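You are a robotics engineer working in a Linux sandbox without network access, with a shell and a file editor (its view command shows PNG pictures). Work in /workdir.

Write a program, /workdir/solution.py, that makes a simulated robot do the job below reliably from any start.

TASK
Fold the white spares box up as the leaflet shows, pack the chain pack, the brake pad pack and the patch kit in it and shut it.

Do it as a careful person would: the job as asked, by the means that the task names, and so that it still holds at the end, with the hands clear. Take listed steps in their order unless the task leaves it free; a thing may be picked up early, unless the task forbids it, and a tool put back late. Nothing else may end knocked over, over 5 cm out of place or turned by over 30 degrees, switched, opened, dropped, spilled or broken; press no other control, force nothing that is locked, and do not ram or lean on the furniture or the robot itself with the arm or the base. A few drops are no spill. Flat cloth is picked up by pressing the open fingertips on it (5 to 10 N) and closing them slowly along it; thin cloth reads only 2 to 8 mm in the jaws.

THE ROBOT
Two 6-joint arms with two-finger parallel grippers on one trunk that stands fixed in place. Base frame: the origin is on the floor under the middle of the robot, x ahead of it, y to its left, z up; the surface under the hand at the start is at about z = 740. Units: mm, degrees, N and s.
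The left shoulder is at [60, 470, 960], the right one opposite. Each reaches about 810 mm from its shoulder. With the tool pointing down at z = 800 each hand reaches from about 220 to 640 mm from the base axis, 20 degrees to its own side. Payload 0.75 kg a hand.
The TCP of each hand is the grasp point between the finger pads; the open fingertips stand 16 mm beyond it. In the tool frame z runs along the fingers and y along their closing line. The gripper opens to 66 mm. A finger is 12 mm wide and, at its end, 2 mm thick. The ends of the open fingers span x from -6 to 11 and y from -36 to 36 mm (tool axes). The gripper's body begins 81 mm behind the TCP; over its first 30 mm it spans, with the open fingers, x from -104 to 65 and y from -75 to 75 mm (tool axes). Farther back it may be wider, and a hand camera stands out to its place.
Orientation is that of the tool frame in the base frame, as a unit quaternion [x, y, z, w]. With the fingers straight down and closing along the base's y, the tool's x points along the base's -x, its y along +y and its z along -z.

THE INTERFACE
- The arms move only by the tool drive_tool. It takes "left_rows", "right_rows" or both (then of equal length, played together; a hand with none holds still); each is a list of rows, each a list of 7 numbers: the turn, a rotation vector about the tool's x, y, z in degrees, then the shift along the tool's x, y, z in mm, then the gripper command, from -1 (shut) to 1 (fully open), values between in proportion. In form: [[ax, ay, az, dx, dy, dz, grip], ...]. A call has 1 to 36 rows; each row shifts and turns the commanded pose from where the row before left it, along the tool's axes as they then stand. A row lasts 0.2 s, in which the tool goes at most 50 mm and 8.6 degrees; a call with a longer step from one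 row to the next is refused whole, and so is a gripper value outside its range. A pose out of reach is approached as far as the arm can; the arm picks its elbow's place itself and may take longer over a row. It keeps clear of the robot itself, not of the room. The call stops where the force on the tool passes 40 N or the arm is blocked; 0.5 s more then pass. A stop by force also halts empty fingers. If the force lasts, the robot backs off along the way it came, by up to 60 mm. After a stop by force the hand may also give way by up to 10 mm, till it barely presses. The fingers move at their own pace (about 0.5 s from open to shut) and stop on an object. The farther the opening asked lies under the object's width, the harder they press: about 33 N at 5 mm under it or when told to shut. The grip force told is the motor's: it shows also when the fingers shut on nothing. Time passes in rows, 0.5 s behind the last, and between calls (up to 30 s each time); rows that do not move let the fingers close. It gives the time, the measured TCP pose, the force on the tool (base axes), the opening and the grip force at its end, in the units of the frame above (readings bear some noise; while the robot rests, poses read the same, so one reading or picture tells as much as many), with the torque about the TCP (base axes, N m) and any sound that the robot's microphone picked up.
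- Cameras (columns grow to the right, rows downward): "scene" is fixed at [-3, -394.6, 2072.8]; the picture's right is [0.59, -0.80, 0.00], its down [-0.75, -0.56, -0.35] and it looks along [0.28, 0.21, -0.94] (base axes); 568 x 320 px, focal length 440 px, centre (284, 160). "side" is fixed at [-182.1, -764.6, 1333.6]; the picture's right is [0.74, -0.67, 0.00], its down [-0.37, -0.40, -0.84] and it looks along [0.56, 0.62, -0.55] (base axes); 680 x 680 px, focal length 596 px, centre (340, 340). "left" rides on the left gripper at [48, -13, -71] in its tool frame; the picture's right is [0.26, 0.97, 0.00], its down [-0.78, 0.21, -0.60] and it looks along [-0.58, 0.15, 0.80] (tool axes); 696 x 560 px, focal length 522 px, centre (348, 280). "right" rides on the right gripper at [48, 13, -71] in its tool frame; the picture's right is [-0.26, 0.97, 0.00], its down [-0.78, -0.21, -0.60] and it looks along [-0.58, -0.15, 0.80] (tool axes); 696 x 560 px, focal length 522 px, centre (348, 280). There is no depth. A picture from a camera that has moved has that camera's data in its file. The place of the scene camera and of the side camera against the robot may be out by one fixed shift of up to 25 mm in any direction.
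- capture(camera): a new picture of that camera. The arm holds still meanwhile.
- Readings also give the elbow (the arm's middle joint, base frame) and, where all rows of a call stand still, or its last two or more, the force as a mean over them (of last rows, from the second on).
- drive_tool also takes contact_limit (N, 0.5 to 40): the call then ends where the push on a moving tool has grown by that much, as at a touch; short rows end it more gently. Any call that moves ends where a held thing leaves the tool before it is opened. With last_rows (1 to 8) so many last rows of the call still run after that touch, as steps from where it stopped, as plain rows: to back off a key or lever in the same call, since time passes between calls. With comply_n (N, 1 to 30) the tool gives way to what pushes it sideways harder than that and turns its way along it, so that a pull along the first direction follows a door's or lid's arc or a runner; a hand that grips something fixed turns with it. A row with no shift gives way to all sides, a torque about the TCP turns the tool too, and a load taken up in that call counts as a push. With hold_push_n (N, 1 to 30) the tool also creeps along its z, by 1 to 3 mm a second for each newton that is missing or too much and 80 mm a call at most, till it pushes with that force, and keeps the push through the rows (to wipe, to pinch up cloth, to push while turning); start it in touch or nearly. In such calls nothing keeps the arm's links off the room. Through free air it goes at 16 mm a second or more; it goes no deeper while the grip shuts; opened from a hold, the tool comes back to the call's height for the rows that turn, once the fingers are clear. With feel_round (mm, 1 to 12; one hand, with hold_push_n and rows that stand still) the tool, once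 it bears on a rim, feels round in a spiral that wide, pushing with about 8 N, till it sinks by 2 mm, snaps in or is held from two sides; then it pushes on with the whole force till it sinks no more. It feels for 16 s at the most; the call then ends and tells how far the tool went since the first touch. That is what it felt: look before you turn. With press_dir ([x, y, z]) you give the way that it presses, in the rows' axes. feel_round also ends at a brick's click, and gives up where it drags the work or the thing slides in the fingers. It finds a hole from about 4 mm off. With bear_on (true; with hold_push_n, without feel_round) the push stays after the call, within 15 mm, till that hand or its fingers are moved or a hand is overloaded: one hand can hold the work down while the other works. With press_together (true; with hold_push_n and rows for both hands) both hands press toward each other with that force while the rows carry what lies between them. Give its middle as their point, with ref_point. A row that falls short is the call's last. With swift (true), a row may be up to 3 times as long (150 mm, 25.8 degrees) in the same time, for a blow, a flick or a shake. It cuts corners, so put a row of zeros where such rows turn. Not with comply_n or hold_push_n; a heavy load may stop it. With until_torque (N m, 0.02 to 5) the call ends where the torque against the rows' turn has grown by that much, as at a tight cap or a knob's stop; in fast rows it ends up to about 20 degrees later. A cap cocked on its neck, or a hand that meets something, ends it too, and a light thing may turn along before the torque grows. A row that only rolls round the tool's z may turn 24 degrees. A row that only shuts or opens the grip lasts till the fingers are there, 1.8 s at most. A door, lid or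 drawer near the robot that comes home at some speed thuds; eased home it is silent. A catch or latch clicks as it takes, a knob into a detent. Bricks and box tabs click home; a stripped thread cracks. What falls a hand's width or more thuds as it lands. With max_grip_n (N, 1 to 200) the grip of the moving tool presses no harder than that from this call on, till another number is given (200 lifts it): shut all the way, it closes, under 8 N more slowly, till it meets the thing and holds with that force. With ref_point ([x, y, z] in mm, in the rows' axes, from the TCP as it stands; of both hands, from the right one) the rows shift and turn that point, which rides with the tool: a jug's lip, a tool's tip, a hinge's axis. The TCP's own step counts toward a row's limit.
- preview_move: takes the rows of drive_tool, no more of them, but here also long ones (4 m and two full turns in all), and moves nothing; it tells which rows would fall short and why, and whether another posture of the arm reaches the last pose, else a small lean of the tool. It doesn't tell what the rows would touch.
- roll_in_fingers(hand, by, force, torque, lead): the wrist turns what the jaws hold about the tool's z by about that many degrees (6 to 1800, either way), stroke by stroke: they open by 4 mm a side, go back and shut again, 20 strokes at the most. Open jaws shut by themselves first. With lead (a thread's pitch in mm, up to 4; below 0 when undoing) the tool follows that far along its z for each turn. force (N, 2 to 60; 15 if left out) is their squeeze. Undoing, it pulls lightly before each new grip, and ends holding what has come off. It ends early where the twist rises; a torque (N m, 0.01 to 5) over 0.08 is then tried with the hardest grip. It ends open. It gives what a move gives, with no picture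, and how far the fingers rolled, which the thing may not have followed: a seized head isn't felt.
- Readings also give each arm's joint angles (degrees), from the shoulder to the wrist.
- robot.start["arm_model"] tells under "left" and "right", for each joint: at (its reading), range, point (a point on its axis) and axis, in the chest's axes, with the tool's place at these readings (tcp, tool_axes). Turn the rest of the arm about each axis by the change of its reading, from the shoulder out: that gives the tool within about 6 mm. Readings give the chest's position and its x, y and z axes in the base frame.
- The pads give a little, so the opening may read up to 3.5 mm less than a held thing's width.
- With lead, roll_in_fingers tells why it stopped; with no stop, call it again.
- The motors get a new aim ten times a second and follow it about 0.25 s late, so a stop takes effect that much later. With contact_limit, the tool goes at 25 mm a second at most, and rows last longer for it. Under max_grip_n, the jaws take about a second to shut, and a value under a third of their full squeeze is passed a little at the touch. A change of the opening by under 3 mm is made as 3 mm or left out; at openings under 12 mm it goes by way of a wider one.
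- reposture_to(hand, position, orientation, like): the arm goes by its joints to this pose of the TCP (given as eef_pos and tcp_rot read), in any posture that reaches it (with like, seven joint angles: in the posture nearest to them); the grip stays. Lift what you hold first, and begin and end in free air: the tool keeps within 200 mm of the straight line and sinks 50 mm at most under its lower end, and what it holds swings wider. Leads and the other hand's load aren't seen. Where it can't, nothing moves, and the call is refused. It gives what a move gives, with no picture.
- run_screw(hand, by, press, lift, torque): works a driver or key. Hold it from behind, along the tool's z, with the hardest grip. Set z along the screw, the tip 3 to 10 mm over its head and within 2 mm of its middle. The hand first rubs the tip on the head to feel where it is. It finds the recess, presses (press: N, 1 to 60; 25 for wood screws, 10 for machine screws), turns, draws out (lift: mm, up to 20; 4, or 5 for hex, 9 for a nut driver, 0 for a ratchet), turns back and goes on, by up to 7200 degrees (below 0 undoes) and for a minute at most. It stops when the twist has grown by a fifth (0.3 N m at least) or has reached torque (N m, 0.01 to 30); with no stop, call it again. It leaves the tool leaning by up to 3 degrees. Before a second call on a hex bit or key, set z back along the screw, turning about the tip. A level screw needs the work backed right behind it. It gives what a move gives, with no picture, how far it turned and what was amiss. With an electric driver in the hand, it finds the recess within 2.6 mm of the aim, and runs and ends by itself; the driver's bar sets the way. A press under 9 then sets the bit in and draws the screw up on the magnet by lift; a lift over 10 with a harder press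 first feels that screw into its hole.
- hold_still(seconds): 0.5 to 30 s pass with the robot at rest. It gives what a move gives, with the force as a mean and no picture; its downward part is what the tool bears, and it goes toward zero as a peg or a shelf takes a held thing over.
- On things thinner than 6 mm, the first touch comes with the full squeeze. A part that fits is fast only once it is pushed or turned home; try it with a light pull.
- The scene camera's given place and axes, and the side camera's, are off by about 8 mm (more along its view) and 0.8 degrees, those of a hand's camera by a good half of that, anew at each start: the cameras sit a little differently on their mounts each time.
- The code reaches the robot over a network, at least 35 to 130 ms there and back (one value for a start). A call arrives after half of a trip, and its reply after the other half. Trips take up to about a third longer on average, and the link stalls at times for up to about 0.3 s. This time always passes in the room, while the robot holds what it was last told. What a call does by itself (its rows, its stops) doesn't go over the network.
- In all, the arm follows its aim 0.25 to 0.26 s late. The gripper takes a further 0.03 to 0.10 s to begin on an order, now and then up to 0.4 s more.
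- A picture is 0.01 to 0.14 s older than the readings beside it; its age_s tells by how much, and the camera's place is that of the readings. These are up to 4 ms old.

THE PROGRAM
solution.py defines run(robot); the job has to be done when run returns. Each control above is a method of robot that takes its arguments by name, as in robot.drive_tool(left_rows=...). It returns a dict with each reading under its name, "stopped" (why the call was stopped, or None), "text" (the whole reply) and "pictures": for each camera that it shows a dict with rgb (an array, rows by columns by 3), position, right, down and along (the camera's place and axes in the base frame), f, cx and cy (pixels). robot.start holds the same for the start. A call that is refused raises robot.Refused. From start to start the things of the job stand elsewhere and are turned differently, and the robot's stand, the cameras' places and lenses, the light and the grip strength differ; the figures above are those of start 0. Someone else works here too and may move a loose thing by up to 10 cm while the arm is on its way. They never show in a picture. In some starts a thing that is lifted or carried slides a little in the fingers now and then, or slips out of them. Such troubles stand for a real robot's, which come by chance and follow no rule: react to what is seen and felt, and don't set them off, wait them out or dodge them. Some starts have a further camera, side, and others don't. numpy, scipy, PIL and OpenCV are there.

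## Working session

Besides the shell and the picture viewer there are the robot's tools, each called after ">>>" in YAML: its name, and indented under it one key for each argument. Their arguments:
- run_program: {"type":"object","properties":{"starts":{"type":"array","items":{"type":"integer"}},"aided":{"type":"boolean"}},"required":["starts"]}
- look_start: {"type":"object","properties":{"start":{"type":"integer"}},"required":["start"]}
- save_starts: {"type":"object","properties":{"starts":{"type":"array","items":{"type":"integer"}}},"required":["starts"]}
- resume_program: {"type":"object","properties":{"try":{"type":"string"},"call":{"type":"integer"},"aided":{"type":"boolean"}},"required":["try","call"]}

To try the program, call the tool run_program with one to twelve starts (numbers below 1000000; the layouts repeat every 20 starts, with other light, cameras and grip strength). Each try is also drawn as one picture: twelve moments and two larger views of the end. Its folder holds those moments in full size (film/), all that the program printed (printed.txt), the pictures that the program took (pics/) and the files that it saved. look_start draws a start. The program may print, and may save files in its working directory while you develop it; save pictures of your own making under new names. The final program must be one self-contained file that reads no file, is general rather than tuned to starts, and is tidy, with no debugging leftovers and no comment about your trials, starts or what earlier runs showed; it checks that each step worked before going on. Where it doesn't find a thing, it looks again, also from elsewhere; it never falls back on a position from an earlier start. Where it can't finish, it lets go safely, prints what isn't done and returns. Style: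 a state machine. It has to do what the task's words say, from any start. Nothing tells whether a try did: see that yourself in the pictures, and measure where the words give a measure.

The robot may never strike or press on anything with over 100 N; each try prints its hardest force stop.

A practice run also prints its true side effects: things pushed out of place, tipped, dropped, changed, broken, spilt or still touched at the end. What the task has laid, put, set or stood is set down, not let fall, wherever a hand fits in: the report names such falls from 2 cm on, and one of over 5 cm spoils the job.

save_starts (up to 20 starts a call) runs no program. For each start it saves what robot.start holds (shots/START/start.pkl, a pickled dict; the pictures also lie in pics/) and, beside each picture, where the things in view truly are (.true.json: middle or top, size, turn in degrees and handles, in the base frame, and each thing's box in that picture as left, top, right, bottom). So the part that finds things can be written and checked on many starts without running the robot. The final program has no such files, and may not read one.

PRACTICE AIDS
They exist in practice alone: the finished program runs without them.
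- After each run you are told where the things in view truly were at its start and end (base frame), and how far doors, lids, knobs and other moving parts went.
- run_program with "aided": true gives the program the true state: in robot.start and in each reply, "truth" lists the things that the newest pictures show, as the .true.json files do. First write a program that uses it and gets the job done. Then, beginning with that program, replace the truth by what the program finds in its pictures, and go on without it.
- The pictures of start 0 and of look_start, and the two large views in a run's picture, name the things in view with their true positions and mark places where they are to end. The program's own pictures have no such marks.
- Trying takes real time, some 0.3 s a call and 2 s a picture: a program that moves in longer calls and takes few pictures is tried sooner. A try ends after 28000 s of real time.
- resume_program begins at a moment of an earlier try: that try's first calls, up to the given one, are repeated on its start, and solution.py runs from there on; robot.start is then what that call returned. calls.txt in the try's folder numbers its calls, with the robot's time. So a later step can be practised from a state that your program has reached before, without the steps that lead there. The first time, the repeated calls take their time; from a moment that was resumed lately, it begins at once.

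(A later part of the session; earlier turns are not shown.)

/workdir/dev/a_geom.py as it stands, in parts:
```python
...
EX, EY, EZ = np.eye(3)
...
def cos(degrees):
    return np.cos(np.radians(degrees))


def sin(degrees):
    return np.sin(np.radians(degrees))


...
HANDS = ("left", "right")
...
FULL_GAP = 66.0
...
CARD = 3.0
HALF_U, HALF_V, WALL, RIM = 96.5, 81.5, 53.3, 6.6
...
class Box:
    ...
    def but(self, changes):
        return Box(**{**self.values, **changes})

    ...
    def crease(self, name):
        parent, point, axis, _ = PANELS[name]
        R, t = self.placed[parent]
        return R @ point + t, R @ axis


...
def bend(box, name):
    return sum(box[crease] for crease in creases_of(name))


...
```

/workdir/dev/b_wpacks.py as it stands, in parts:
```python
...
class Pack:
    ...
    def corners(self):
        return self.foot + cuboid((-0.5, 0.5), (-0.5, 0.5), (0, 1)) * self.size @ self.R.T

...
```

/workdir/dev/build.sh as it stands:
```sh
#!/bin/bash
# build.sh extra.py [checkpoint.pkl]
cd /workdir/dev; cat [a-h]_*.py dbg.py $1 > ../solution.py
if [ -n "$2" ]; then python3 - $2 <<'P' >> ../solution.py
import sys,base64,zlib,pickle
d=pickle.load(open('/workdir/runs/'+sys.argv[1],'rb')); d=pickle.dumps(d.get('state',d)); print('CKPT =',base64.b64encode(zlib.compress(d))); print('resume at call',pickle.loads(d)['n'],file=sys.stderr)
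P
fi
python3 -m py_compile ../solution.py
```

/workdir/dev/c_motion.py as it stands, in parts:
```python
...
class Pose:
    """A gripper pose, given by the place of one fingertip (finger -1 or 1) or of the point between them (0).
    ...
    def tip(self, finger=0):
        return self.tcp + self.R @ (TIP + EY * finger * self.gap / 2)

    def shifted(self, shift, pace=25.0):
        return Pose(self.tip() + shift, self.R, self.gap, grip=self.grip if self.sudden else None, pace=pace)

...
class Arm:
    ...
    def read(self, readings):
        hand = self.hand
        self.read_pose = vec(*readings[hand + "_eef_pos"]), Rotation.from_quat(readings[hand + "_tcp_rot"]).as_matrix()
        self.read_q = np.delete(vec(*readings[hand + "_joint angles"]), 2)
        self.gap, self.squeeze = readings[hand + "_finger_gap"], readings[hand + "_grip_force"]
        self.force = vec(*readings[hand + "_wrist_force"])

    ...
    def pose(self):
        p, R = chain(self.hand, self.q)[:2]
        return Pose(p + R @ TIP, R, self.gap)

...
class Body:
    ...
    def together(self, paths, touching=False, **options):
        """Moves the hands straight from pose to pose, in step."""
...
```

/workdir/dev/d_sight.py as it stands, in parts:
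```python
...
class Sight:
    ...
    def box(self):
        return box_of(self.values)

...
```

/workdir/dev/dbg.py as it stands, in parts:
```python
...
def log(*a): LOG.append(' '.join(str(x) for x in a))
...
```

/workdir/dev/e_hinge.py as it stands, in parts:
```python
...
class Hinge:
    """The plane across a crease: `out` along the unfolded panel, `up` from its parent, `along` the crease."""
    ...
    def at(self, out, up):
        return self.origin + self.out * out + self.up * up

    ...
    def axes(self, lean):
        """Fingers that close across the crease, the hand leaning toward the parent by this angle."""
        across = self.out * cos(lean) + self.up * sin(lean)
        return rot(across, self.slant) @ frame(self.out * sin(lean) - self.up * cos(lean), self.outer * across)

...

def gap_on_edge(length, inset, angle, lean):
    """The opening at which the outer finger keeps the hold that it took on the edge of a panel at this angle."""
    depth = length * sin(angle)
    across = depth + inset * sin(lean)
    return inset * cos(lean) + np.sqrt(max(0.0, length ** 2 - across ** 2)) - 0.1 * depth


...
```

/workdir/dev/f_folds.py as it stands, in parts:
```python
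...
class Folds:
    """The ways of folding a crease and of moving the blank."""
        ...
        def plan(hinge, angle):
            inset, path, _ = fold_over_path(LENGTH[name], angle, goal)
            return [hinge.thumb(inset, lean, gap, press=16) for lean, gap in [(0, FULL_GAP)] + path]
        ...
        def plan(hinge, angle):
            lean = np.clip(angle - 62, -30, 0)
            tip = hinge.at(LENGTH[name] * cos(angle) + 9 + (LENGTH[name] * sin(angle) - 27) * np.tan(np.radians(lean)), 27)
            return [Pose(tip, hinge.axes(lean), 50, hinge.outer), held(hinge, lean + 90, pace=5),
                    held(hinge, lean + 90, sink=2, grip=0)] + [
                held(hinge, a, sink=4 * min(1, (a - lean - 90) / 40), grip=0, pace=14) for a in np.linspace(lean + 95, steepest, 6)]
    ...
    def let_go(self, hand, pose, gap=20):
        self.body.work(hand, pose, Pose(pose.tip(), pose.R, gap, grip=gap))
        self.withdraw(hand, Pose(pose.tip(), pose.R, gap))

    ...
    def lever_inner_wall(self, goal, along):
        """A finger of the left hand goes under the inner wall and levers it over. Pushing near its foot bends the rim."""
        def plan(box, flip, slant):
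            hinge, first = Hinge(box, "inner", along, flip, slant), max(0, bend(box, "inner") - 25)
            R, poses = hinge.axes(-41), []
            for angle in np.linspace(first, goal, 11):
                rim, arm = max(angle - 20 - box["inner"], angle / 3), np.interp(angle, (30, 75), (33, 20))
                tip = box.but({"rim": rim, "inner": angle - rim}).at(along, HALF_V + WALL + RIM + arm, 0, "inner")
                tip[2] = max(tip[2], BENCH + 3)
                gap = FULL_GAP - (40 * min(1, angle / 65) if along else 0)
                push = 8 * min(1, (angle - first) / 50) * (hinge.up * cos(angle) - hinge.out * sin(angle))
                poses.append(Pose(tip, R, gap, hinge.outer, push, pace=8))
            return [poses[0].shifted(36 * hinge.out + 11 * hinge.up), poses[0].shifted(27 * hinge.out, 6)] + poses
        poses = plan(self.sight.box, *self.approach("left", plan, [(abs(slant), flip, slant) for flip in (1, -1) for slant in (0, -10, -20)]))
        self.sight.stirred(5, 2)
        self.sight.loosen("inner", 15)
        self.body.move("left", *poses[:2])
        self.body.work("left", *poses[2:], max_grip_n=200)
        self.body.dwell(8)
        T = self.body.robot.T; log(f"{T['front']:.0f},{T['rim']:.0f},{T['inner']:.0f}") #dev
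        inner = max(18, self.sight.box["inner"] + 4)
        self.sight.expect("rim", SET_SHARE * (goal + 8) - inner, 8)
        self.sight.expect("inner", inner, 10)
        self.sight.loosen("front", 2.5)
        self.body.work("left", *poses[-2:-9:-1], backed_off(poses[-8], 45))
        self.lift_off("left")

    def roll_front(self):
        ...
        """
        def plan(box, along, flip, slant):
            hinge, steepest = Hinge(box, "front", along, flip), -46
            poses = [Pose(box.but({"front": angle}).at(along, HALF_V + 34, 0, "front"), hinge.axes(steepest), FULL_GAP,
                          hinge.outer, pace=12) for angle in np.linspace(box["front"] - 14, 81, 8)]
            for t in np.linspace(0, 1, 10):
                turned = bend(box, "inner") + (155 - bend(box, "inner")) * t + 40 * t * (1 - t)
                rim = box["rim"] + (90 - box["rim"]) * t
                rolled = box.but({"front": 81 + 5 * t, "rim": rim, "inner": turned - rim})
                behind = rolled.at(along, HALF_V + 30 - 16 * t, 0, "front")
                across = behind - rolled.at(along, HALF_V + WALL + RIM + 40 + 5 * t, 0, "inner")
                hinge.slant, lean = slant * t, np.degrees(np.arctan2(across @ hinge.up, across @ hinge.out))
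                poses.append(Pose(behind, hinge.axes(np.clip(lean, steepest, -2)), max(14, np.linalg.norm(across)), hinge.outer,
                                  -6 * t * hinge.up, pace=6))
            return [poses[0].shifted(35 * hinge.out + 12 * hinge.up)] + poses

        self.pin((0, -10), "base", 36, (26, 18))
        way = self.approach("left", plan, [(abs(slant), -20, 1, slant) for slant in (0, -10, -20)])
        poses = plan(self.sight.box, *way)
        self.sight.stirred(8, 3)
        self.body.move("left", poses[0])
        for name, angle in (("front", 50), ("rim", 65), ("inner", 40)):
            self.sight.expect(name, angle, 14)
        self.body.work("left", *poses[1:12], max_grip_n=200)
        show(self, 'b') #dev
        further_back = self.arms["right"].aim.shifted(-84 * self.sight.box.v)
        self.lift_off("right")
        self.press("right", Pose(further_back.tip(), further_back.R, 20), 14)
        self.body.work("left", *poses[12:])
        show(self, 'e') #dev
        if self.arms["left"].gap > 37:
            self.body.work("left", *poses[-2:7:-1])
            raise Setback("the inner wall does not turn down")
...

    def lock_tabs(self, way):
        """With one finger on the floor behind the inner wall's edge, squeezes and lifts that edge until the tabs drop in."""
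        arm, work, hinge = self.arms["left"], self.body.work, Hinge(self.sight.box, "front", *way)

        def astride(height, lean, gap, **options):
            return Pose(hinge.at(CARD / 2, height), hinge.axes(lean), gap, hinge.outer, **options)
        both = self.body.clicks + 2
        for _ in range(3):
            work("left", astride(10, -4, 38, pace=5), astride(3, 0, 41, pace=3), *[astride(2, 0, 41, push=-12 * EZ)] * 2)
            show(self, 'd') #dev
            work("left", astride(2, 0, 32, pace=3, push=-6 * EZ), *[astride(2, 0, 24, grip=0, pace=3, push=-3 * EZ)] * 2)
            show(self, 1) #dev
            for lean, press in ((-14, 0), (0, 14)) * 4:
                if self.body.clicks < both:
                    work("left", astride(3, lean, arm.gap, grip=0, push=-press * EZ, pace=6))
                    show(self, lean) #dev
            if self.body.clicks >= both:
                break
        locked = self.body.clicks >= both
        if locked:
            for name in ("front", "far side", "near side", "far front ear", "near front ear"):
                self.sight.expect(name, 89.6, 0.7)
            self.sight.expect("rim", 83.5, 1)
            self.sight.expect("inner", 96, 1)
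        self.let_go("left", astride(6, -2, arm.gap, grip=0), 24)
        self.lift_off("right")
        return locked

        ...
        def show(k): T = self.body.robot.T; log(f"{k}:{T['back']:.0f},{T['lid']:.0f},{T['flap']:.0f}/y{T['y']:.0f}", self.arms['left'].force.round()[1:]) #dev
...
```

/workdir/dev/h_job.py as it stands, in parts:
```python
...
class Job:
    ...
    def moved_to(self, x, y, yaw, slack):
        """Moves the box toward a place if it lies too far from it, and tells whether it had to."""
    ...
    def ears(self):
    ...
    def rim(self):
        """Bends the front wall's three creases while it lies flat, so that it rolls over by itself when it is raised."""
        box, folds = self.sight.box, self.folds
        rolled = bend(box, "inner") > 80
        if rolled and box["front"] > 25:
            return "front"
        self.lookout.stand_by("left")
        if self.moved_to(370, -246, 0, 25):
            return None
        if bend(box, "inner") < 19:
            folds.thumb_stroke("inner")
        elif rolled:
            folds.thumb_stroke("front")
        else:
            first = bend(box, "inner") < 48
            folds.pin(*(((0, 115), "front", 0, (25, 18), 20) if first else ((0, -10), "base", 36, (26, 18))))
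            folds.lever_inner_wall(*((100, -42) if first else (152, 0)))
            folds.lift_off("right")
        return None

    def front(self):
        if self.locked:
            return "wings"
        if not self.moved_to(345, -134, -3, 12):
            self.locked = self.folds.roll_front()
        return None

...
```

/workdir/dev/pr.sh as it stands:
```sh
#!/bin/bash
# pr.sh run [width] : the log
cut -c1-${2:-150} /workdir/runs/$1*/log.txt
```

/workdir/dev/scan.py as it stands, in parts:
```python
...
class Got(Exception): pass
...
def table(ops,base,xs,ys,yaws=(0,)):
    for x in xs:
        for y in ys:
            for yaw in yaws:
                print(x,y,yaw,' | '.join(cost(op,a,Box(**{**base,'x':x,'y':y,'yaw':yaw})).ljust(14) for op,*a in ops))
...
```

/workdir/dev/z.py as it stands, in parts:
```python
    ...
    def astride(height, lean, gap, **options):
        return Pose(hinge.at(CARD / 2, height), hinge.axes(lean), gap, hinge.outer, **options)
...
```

```bash
cd /workdir/dev; python3 - <<'E'
s=open('f_folds.py').read()
s=s.replace('''"""A finger of the left hand goes under the inner wall and levers it over. Pushing near its foot bends the rim."""''','''"""A finger of the left hand goes under the inner wall and levers it over. Dragging it outward bends the rim."""''')
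s=s.replace("np.interp(angle, (30, 75), (33, 20))","np.interp(angle, (20, 45), (33, 20))")
s=s.replace("push = 8 * min(1, (angle - first) / 50) * (hinge.up * cos(angle) - hinge.out * sin(angle))","push = 10 * min(1, (angle - first) / 60) * (hinge.up * cos(angle - 37) - hinge.out * sin(angle - 37))")
s=s.replace('''            return [poses[0].shifted(35 * hinge.out + 12 * hinge.up)] + poses
''','''            return [poses[0].shifted(35 * hinge.out + 12 * hinge.up)] + poses + [astride(hinge, 3, 7, 30)]
''')
s=s.replace('''[(abs(slant), -20, 1, slant) for slant in (0, -10, -20)])
        poses = plan(self.sight.box, *way)''','''[(abs(slant + 24), -28, 1, slant) for slant in (-20, -24, -28, -32)])
        poses = plan(self.sight.box, *way)[:-1]''')
old=s[s.index("    def lock_tabs(self, way):"):s.index("        locked = self.body.clicks >= both")]
new='''    def lock_tabs(self, way):
        """With one fingertip on the floor behind the inner wall's edge, squeezes and rocks until both tabs click home.

        Leaning out lifts the tabs over the floor, leaning in keeps the inner wall off the ears. Later rounds pull as well.
        """
        arm, work, pin = self.arms["left"], self.body.work, self.arms["right"].aim
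        hinge, both = Hinge(self.sight.box, "front", *way), self.body.clicks + 2
        for attempt in range(3):
            work("left", astride(hinge, 10, -2, 38, pace=5), astride(hinge, 4, 4, 41, pace=3),
                 *[astride(hinge, 4, 4, 41, push=-12 * EZ)] * 2, astride(hinge, 4, 6, 32, pace=3, push=-10 * EZ),
                 *[astride(hinge, 3, 6, 24, grip=0, pace=3, push=-10 * EZ)] * 2)
            show(self, 1) #dev
            for turn, (lean, press) in enumerate(((-14, 6), (7, 16)) * 7):
                pull = 12 * hinge.out * (turn % 8 > 4 or attempt > 0)
                self.body.together({"left": [astride(hinge, 2, lean, arm.gap, grip=0, push=pull - press * EZ, pace=6)],
                                    "right": [Pose(pin.tip(), pin.R, pin.gap, push=-pull - 18 * EZ)]}, touching=True)
                show(self, lean) #dev
                if self.body.clicks >= both:
                    break
            self.body.together({"left": [astride(hinge, 4, 0, arm.gap, grip=0, pace=6)], "right": [pin]}, touching=True)
            if self.body.clicks >= both:
                break
'''
s=s.replace(old,new).replace("self.let_go(\"left\", astride(6, -2, arm.gap, grip=0), 24)","self.let_go(\"left\", astride(hinge, 6, 0, arm.gap, grip=0), arm.gap + 14)")
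open('f_folds.py','w').write(s)
s=open('e_hinge.py').read()
s=s.replace('''def gap_on_edge(''','''def astride(hinge, height, lean, gap, **options):
    """The outer fingertip on an upright wall's outside, this high over its crease."""
    return Pose(hinge.at(CARD / 2, height), hinge.axes(lean), gap, hinge.outer, **options)


def gap_on_edge(''',1)
open('e_hinge.py','w').write(s)
s=open('h_job.py').read()
s=s.replace("self.moved_to(345, -134, -3, 12)","self.moved_to(340, -128, -3, 10)")
open('h_job.py','w').write(s)
E
cat > s1.py <<'E'
exec(open('scan.py').read())
base={'far side':89,'near side':89,'front':30,'rim':70,'inner':22}
import types
def plans(op,args,box,**kw):
    F=Folds.__new__(Folds); F.arms={h:arm(h) for h in HANDS}; F.sight=types.SimpleNamespace(box=box); F.body=types.SimpleNamespace(work=None); out=[]; F.pin=lambda *a:0
    def ap(hand,plan,ways,height=100): out.extend([hand,plan,ways,height]); raise Got()
    F.approach=ap
    try: getattr(F,op)(*args,**kw)
    except Got: return out
table([('roll_front',)],base,(330,340,350),(-118,-128,-138),(-3,))
E
python3 s1.py; echo "SETBACKS=3; STOP='wings'" > z.py; ./build.sh z.py 075_start2/ck_rim.pkl
```

```text
330 -118 -3 113 -28,1,-24 
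330 -128 -3 112 -28,1,-24 
330 -138 -3 113 -28,1,-24 
340 -118 -3 110 -28,1,-24 
340 -128 -3 109 -28,1,-24 
340 -138 -3 116 -28,1,-28 
350 -118 -3 107 -28,1,-24 
350 -128 -3 106 -28,1,-24 
350 -138 -3 116 -28,1,-28 resume at call 233
```

>>> resume_program:
  try: "075_start2"
  call: 233
  aided: true

```text
start 2: the program ran to its end; ended at 833 s after 125 calls; force stops 0; side effects: none; picture: runs/081_start2/film.png
truly, at the start (base frame, mm): white spares box middle [361.0, -222.0, 741.0], turned -175.0 degrees; chain pack middle [466.0, 124.0, 759.0], turned -79.0 degrees; white spares box inside top [361.0, -224.0, 743.0], turned -175.0 degrees; brake pad pack middle [380.0, 109.0, 758.0], turned -82.0 degrees; patch kit middle [296.0, 95.0, 758.0], turned -86.0 degrees; white spares box front wall middle [353.0, -114.0, 741.0], turned to -0.0 degrees (shut 90.0, open 0.0); white spares box wall top middle [350.0, -85.0, 741.0], turned to -0.0 degrees (shut 90.0, open 0.0); spares board middle [380.0, 109.0, 744.0], turned -80.0 degrees; white spares box right front ear middle [230.0, -125.0, 741.0], turned to -0.0 degrees (shut 90.0, open 0.0); white spares box inner wall middle [348.0, -55.0, 741.0], turned to -0.0 degrees (shut 90.0, open 0.0); white spares box right side middle [238.0, -232.0, 741.0], turned to 0.0 degrees (shut 90.0, open 0.0); white spares box left front ear middle [475.0, -105.0, 741.0], turned to -0.0 degrees (shut 90.0, open 0.0); white spares box left side middle [484.0, -213.0, 741.0], turned to 0.0 degrees (shut 90.0, open 0.0); white spares box back wall middle [370.0, -330.0, 741.0], turned to -0.0 degrees (shut 90.0, open 0.0); white spares box right back ear middle [247.0, -339.0, 741.0], turned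 to 0.0 degrees (shut 90.0, open 0.0); white spares box left back ear middle [492.0, -320.0, 741.0], turned to 0.0 degrees (shut 90.0, open 0.0)
truly, at the end (base frame, mm): white spares box middle [329.0, -137.0, 742.0], turned 176.0 degrees; chain pack middle [466.0, 124.0, 759.0], turned -79.0 degrees; white spares box inside top [329.0, -139.0, 743.0], turned 176.0 degrees; brake pad pack middle [380.0, 109.0, 758.0], turned -82.0 degrees; patch kit middle [296.0, 95.0, 758.0], turned -86.0 degrees; white spares box lid middle [314.0, -348.0, 741.0], turned to -0.0 degrees (shut 90.0, open 0.0); white spares box right back ear middle [256.0, -209.0, 768.0], turned to 92.7 degrees (shut 90.0, open 0.0); white spares box right lid wing middle [201.0, -343.0, 742.0], turned to 0.5 degrees (shut 90.0, open 0.0); white spares box left back ear middle [391.0, -219.0, 769.0], turned to 92.0 degrees (shut 90.0, open 0.0); white spares box lid flap middle [307.0, -446.0, 742.0], turned to 0.1 degrees (shut 90.0, open 0.0); white spares box back wall middle [321.0, -245.0, 741.0], turned to -0.0 degrees (shut 90.0, open 0.0); spares board middle [380.0, 109.0, 744.0], turned -80.0 degrees; white spares box left lid wing middle [426.0, -359.0, 742.0], turned to 0.2 degrees (shut 90.0, open 0.0); white spares box right side middle [232.0, -130.0, 768.0], turned to 89.4 degrees (shut 90.0, open 0.0); white spares box wall top middle [334.0, -59.0, 795.0], turned to 81.7 degrees (shut 90.0, open 0.0); white spares box left side middle [426.0, -144.0, 768.0], turned to 88.9 degrees (shut 90.0, open 0.0)
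truly, parts that move: white spares box front wall turns from 90 (shut) to 0 (open) degrees: -0 at the start, -0.1 to 90.5 on the way, 89.5 at the end; white spares box wall top turns from 90 (shut) to 0 (open) degrees: -0 at the start, -0.1 to 103.2 on the way, 81.7 at the end; white spares box right front ear turns from 90 (shut) to 0 (open) degrees: -0 at the start, -0 to 122.5 on the way, 89.6 at the end; white spares box inner wall turns from 90 (shut) to 0 (open) degrees: -0 at the start, -0 to 107.4 on the way, 97.5 at the end; white spares box right side turns from 90 (shut) to 0 (open) degrees: 0 at the start, 0 to 92 on the way, 89.4 at the end; white spares box left front ear turns from 90 (shut) to 0 (open) degrees: -0 at the start, -0 to 122.4 on the way, 89.6 at the end; white spares box left side turns from 90 (shut) to 0 (open) degrees: 0 at the start, 0 to 92 on the way, 88.9 at the end; white spares box back wall turns from 90 (shut) to 0 (open) degrees: -0 at the start, -0.2 to 4.3 on the way, -0 at the end
The box is folded, packed and shut.
```

```bash
cd /workdir/dev; ./pr.sh 081 1200
```

```text
241 thumb inner  > x=356 y=-250 inner=10  <236r x+12 NFE-5 > s1F21 -0,15,32/g53/N6/A-4/F17 <243lr NFE-5 >
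250 thumb inner  > y=-261 inner=18  <245r x+11 NFE-5 > s0F20 -0,14,46/g50/N3/A-7/F19
264 lever  > rim=39 inner=24 | -0,70,46
279 lever  > rim=60 || -0,103,44
292 thumb front  > y=-269 yaw=2 front=16  s6F24 43,88,24/g52/N7/A-3/F19
301 thumb front  > y=-281 front=29  s7F27 63,70,25/g47/N6/A-5/F17
== front @303 t=710
309 carry  > x=330 y=-132 yaw=-4 |
329 roll_  > y=-137 front=34 rim=53 inner=39 | b:58,79,36/89,89 g53N12i46 e:68,42,76/92,92 g50N20i30 !! the inner wall does not turn down
== turned @344 t=799 b:75,64,53/90,90 g48N4i48 e:89,89,74/90,90 g29N1i8
353 roll_  > front=90 rim=82 inner=98 | 1:87,62,86/88,90 g36N17i4 -14:89,73,99/89,90 g16N19i5 7:90,71,101/89,89 g18N22i4 -14:90,71,107/88,89 g15N21i6 7:90,80,99/89,89 g13N21i4
== wings @356 t=824
== done @356 t=824
x=329 y=-137 yaw=-4 front=90 rim=82 NFE=90 inner=98 NS=89 FFE=90 FS=89 NBE=93 FBE=92
```

```bash
cd /workdir/dev; python3 - <<'E'
s=open('f_folds.py').read()
old=s[s.index("        def plan(box, along, flip, slant):\n            hinge, steepest = Hinge(box, \"front\""):s.index("        self.pin((0, -10), \"base\", 36, (26, 18))\n        way")]
new='''        def plan(box, along, flip, slant):
            hinge = Hinge(box, "front", along, flip)
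            poses = [Pose(box.but({"front": angle}).at(-15, HALF_V + 41, 0, "front"), hinge.axes(np.interp(angle, (35, 65), (-46, -53))),
                          FULL_GAP, hinge.outer, pace=12) for angle in np.linspace(box["front"] - 14, 81, 8)]
            for t in np.linspace(0, 1, 10):
                turned = bend(box, "inner") + (155 - bend(box, "inner")) * t + 40 * t * (1 - t)
                rim = box["rim"] + (90 - box["rim"]) * t
                rolled, u = box.but({"front": 81 + 5 * t, "rim": rim, "inner": turned - rim}), -15 + (along + 15) * t
                behind = rolled.at(u, HALF_V + 38 - 24 * t, 0, "front")
                across = behind - rolled.at(u, HALF_V + WALL + RIM + 40 + 5 * t, 0, "inner")
                hinge.slant, lean = slant * t, np.degrees(np.arctan2(across @ hinge.up, across @ hinge.out))
                poses.append(Pose(behind, hinge.axes(np.clip(lean, -50, -2)), max(14, np.linalg.norm(across)), hinge.outer,
                                  -6 * t * hinge.up, pace=6))
            return [poses[0].shifted(30 * hinge.out + 12 * hinge.up)] + poses + [astride(hinge, 3, 7, 30)]

'''
s=s.replace(old,new)
s=s.replace('''        self.body.work("left", *poses[1:12], max_grip_n=200)
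''','''        self.body.work("left", *poses[1:9], max_grip_n=200)
        show(self, 'a'); log((self.arms["left"].pose().tip(1) - poses[8].tip(1)).round()) #dev
        self.body.work("left", *poses[9:12])
''')
open('f_folds.py','w').write(s)
s=open('h_job.py').read()
s=s.replace('bend(box, "inner") < 19','bend(box, "inner") < 16').replace("(152, 0)","(160, 0)")
open('h_job.py','w').write(s)
E
python3 s1.py
python3 bench.py '07[3-6]*' '081*' 2>&1 | cut -c1-170 | tail -70
```

```text
330 -118 -3 130 -28,1,-24 
330 -128 -3 129 -28,1,-24 
330 -138 -3 131 -28,1,-24 
340 -118 -3 126 -28,1,-24 
340 -128 -3 126 -28,1,-24 
340 -138 -3 133 -28,1,-28 
350 -118 -3 123 -28,1,-24 
350 -128 -3 123 -28,1,-24 
350 -138 -3 133 -28,1,-28 
075s3/448r True 45 0.87 | y-5~3 rim+7~2 | rim+7~2
075s3/456r True 43 1.00 | rim+7~2 | rim+7~2
075s3/458r True 108 0.95 | rim+7~2 | rim+7~2
075s3/465r True 92 0.97 | rim+7~2 back-7~10 | rim+7~2
075s3/469lr True 224 0.82 | y-5~2 rim+7~2 | y-5~1 rim+7~2
075s3/481r True 141 0.99 | y-5~2 rim+7~2 | rim+7~2
075s3/500lr True 309 0.94 | rim+7~2 | rim+7~2
075s3/511r True 145 0.96 | rim+7~2 | rim+7~2
075s3/532lr True 306 0.91 | rim+7~2 | rim+7~2
075s3/543r True 153 0.97 | rim+7~2 | rim+7~2
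075s3/556r None 8 1.00 | rim+7~2 | 
075s3/561l True 39 1.00 | rim+7~2 | rim+7~2
075s3/572lr True 85 0.84 | y-21~9 rim+7~2 lid-6~8 | y-16~2 rim+7~2 lid-6~8
075s3/581lr True 135 0.75 | y-16~2 rim+7~2 lid+8~4 | y-16~2 rim+7~2 lid+8~4
075s4/010l True 184 1.00 | x-5~3 | x-7~2
075s4/012l True 153 1.00 | x-7~2 | x-7~2
075s4/028lr True 287 1.00 | x-8~14 y-5~14 yaw+2~5 | x-8~2
075s4/035lr True 353 1.00 | x-20~19 yaw+4~6 | x-9~2
075s4/044lr True 341 1.00 | x-6~8 | x-8~2
075s4/051lr True 280 1.00 | x-8~11 yaw+2~4 | x-8~2
075s4/060lr True 345 1.00 | FS-11~10 | x-8~2
075s4/069lr True 339 1.00 |  | x-8~2
075s4/078lr True 299 1.00 | x-5~8 FS-22~10 | x-8~2
075s4/089lr True 343 0.99 | x-7~10 FFE+5~7 FBE+5~7 | x-8~1
075s4/094lr True 344 0.99 | x-8~10 | x-8~1
075s4/099lr True 346 0.99 | x-8~10 | x-8~1
075s4/104lr True 348 1.00 | x-8~10 | x-8~1
075s4/109lr True 346 1.00 | x-8~10 | x-8~1
075s4/114lr True 348 1.00 | x-8~10 | x-8~1
075s4/119lr True 344 0.99 | x-8~10 | x-8~1
075s4/124lr True 348 1.00 | x-8~10 | x-8~1
075s4/129lr True 345 1.00 | x-8~10 | x-8~1
075s4/134lr True 346 1.00 | x-8~10 | x-7~1
075s4/139lr True 346 1.00 | x-7~10 | x-7~1
075s4/144lr True 346 1.00 | x-7~10 | x-8~1
076s2/243lr True 191 0.92 | x+13~8 y+8~8 NFE-5~2 | x+10~2 NFE-5~1
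076s2/252lr True 193 0.93 | x+12~8 y+11~8 NFE-5~2 | x+10~2
076s2/261lr True 201 0.92 | x+10~8 y+11~8 inner-6~11 | x+10~2 y+5~1
076s2/270lr True 221 0.94 | x+10~8 y+14~8 | x+10~2 y+5~1
076s2/276l True 50 0.91 | x+9~4 | x+10~2 y+6~2
076s2/285lr True 238 0.87 | x+10~5 y+6~5 rim+26~8 inner-24~13 | x+10~2 y+4~1 rim+24~6 inner-24~1
076s2/291l True 103 0.98 | x+9~3 | x+11~2
076s2/300lr True 280 0.90 | x+12~5 y+5~5 rim+29~8 inner-26~13 | x+10~2 y+4~1 rim+27~6 inner-27~4
076s2/312lr True 258 0.89 | x+10~8 y+14~8 | x+10~2 y+5~1
076s2/320lr True 350 0.94 | x+10~8 y+8~8 | x+10~1 y+5~1
076s2/329lr True 213 0.96 | x+10~8 y+17~8 | x+9~1 y+5~1
076s2/338lr True 276 0.94 | x+9~8 y+7~8 | x+8~1 y+4~1
076s2/344l True 84 0.97 | x+8~3 | x+8~2 y+4~2
076s2/355lr True 221 0.88 | x+9~13 y+26~13 front+14~14 rim+57~14 inner-45~20 | x+8~1 front-5~1 rim+50~9 inner-48~3
076s2/363lr True 228 0.87 | x+8~8 y+8~8 | x+8~1 y+4~1
076s2/365r True 41 1.00 | x+8~1 y+4~1 | x+8~1 y+4~1
076s2/369l True 56 0.81 | x+7~3 | x+8~2
076s2/412lr True 202 0.81 | x+23~9 y+10~9 yaw+2~3 rim+57~14 inner-45~20 | x+8~2 front-8~1 rim+51~9 inner-48~3
076s2/420lr True 282 0.87 | x+15~8 y+10~8 front-7~1 | x+9~1 y+6~1 front-7~1
081s2/243lr True 197 0.93 | x+17~8 y+7~8 yaw+2~2 NFE-5~2 | x+11~2 NFE-5~1
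081s2/252lr True 202 0.93 | x+11~8 y+13~8 NFE-5~2 | x+10~2
081s2/258l True 53 0.98 | x+10~4 | x+11~2 y+6~2
081s2/267lr True 238 0.85 | x+11~5 y+6~5 | x+9~2 y+5~1
081s2/273l True 95 0.92 | x+7~3 | x+10~2 y+4~1
081s2/282lr True 278 0.87 | x+10~5 y+5~5 rim+6~8 inner+6~13 | x+9~2 y+4~1
081s2/285lr True 335 0.89 | x+9~2 y+4~1 | x+9~1 y+4~1
081s2/294lr True 255 0.89 | x+10~8 y+14~8 | x+10~2 y+4~1
081s2/303lr True 211 0.91 | x+11~8 y+17~8 | x+10~2 y+4~1
081s2/305r True 109 1.00 | x+10~2 y+4~1 | x+11~1 y+5~1
081s2/312lr True 277 0.95 | x+10~8 | x+9~1
081s2/318l True 84 0.95 | x+7~3 | x+8~2 y+5~2
081s2/332lr True 196 0.94 | x+10~13 y+11~13 yaw+2~4 front+16~14 rim+12~14 | x+8~1 y+5~1 rim+5~9
081s2/338l True 62 1.00 | x+8~3 rim+5~9 | x+8~2 y+5~2 rim+5~8
081s2/356lr True 217 0.89 | x+9~9 y+6~9 | x+8~1 y+5~1
442 looks; nofit 4 wrong 213 mean s 0.36
```

```bash
cd /workdir/dev; ls; wc -l [a-h]_*.py dbg.py z.py; cat z.py
```

```text
a_geom.py
b_vision.py
b_wpacks.py
base0.py
bench.py
build.sh
c_motion.py
crops.py
d_sight.py
dbg.py
e1.py
e2.py
e3.py
e4.py
e5.py
e6.py
e7.py
e_hinge.py
f_folds.py
fitblank.py
fitfinger.py
g_pack.py
h_job.py
kin.py
lib1.py
mont.py
old_b_vision_c8.py.txt
old_d_sight_c8.py.txt
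old_f_folds_c7.py.txt
p_arm.py
p_look.py
p_look2.py
pr.sh
replay.py
s1.py
s2.py
scan.py
t_err.py
t_err2.py
t_err3.py
t_kp.py
t_kp2.py
t_kp3.py
t_lag.py
t_lag2.py
t_start.py
util.py
x1.py
x2.py
x3.py
y0.py
y1.py
y2.py
z.py
   232 a_geom.py
   307 b_vision.py
    76 b_wpacks.py
   228 c_motion.py
   217 d_sight.py
    93 e_hinge.py
   410 f_folds.py
   117 g_pack.py
   212 h_job.py
   150 dbg.py
     1 z.py
  2043 total
SETBACKS=3; STOP='wings'
```

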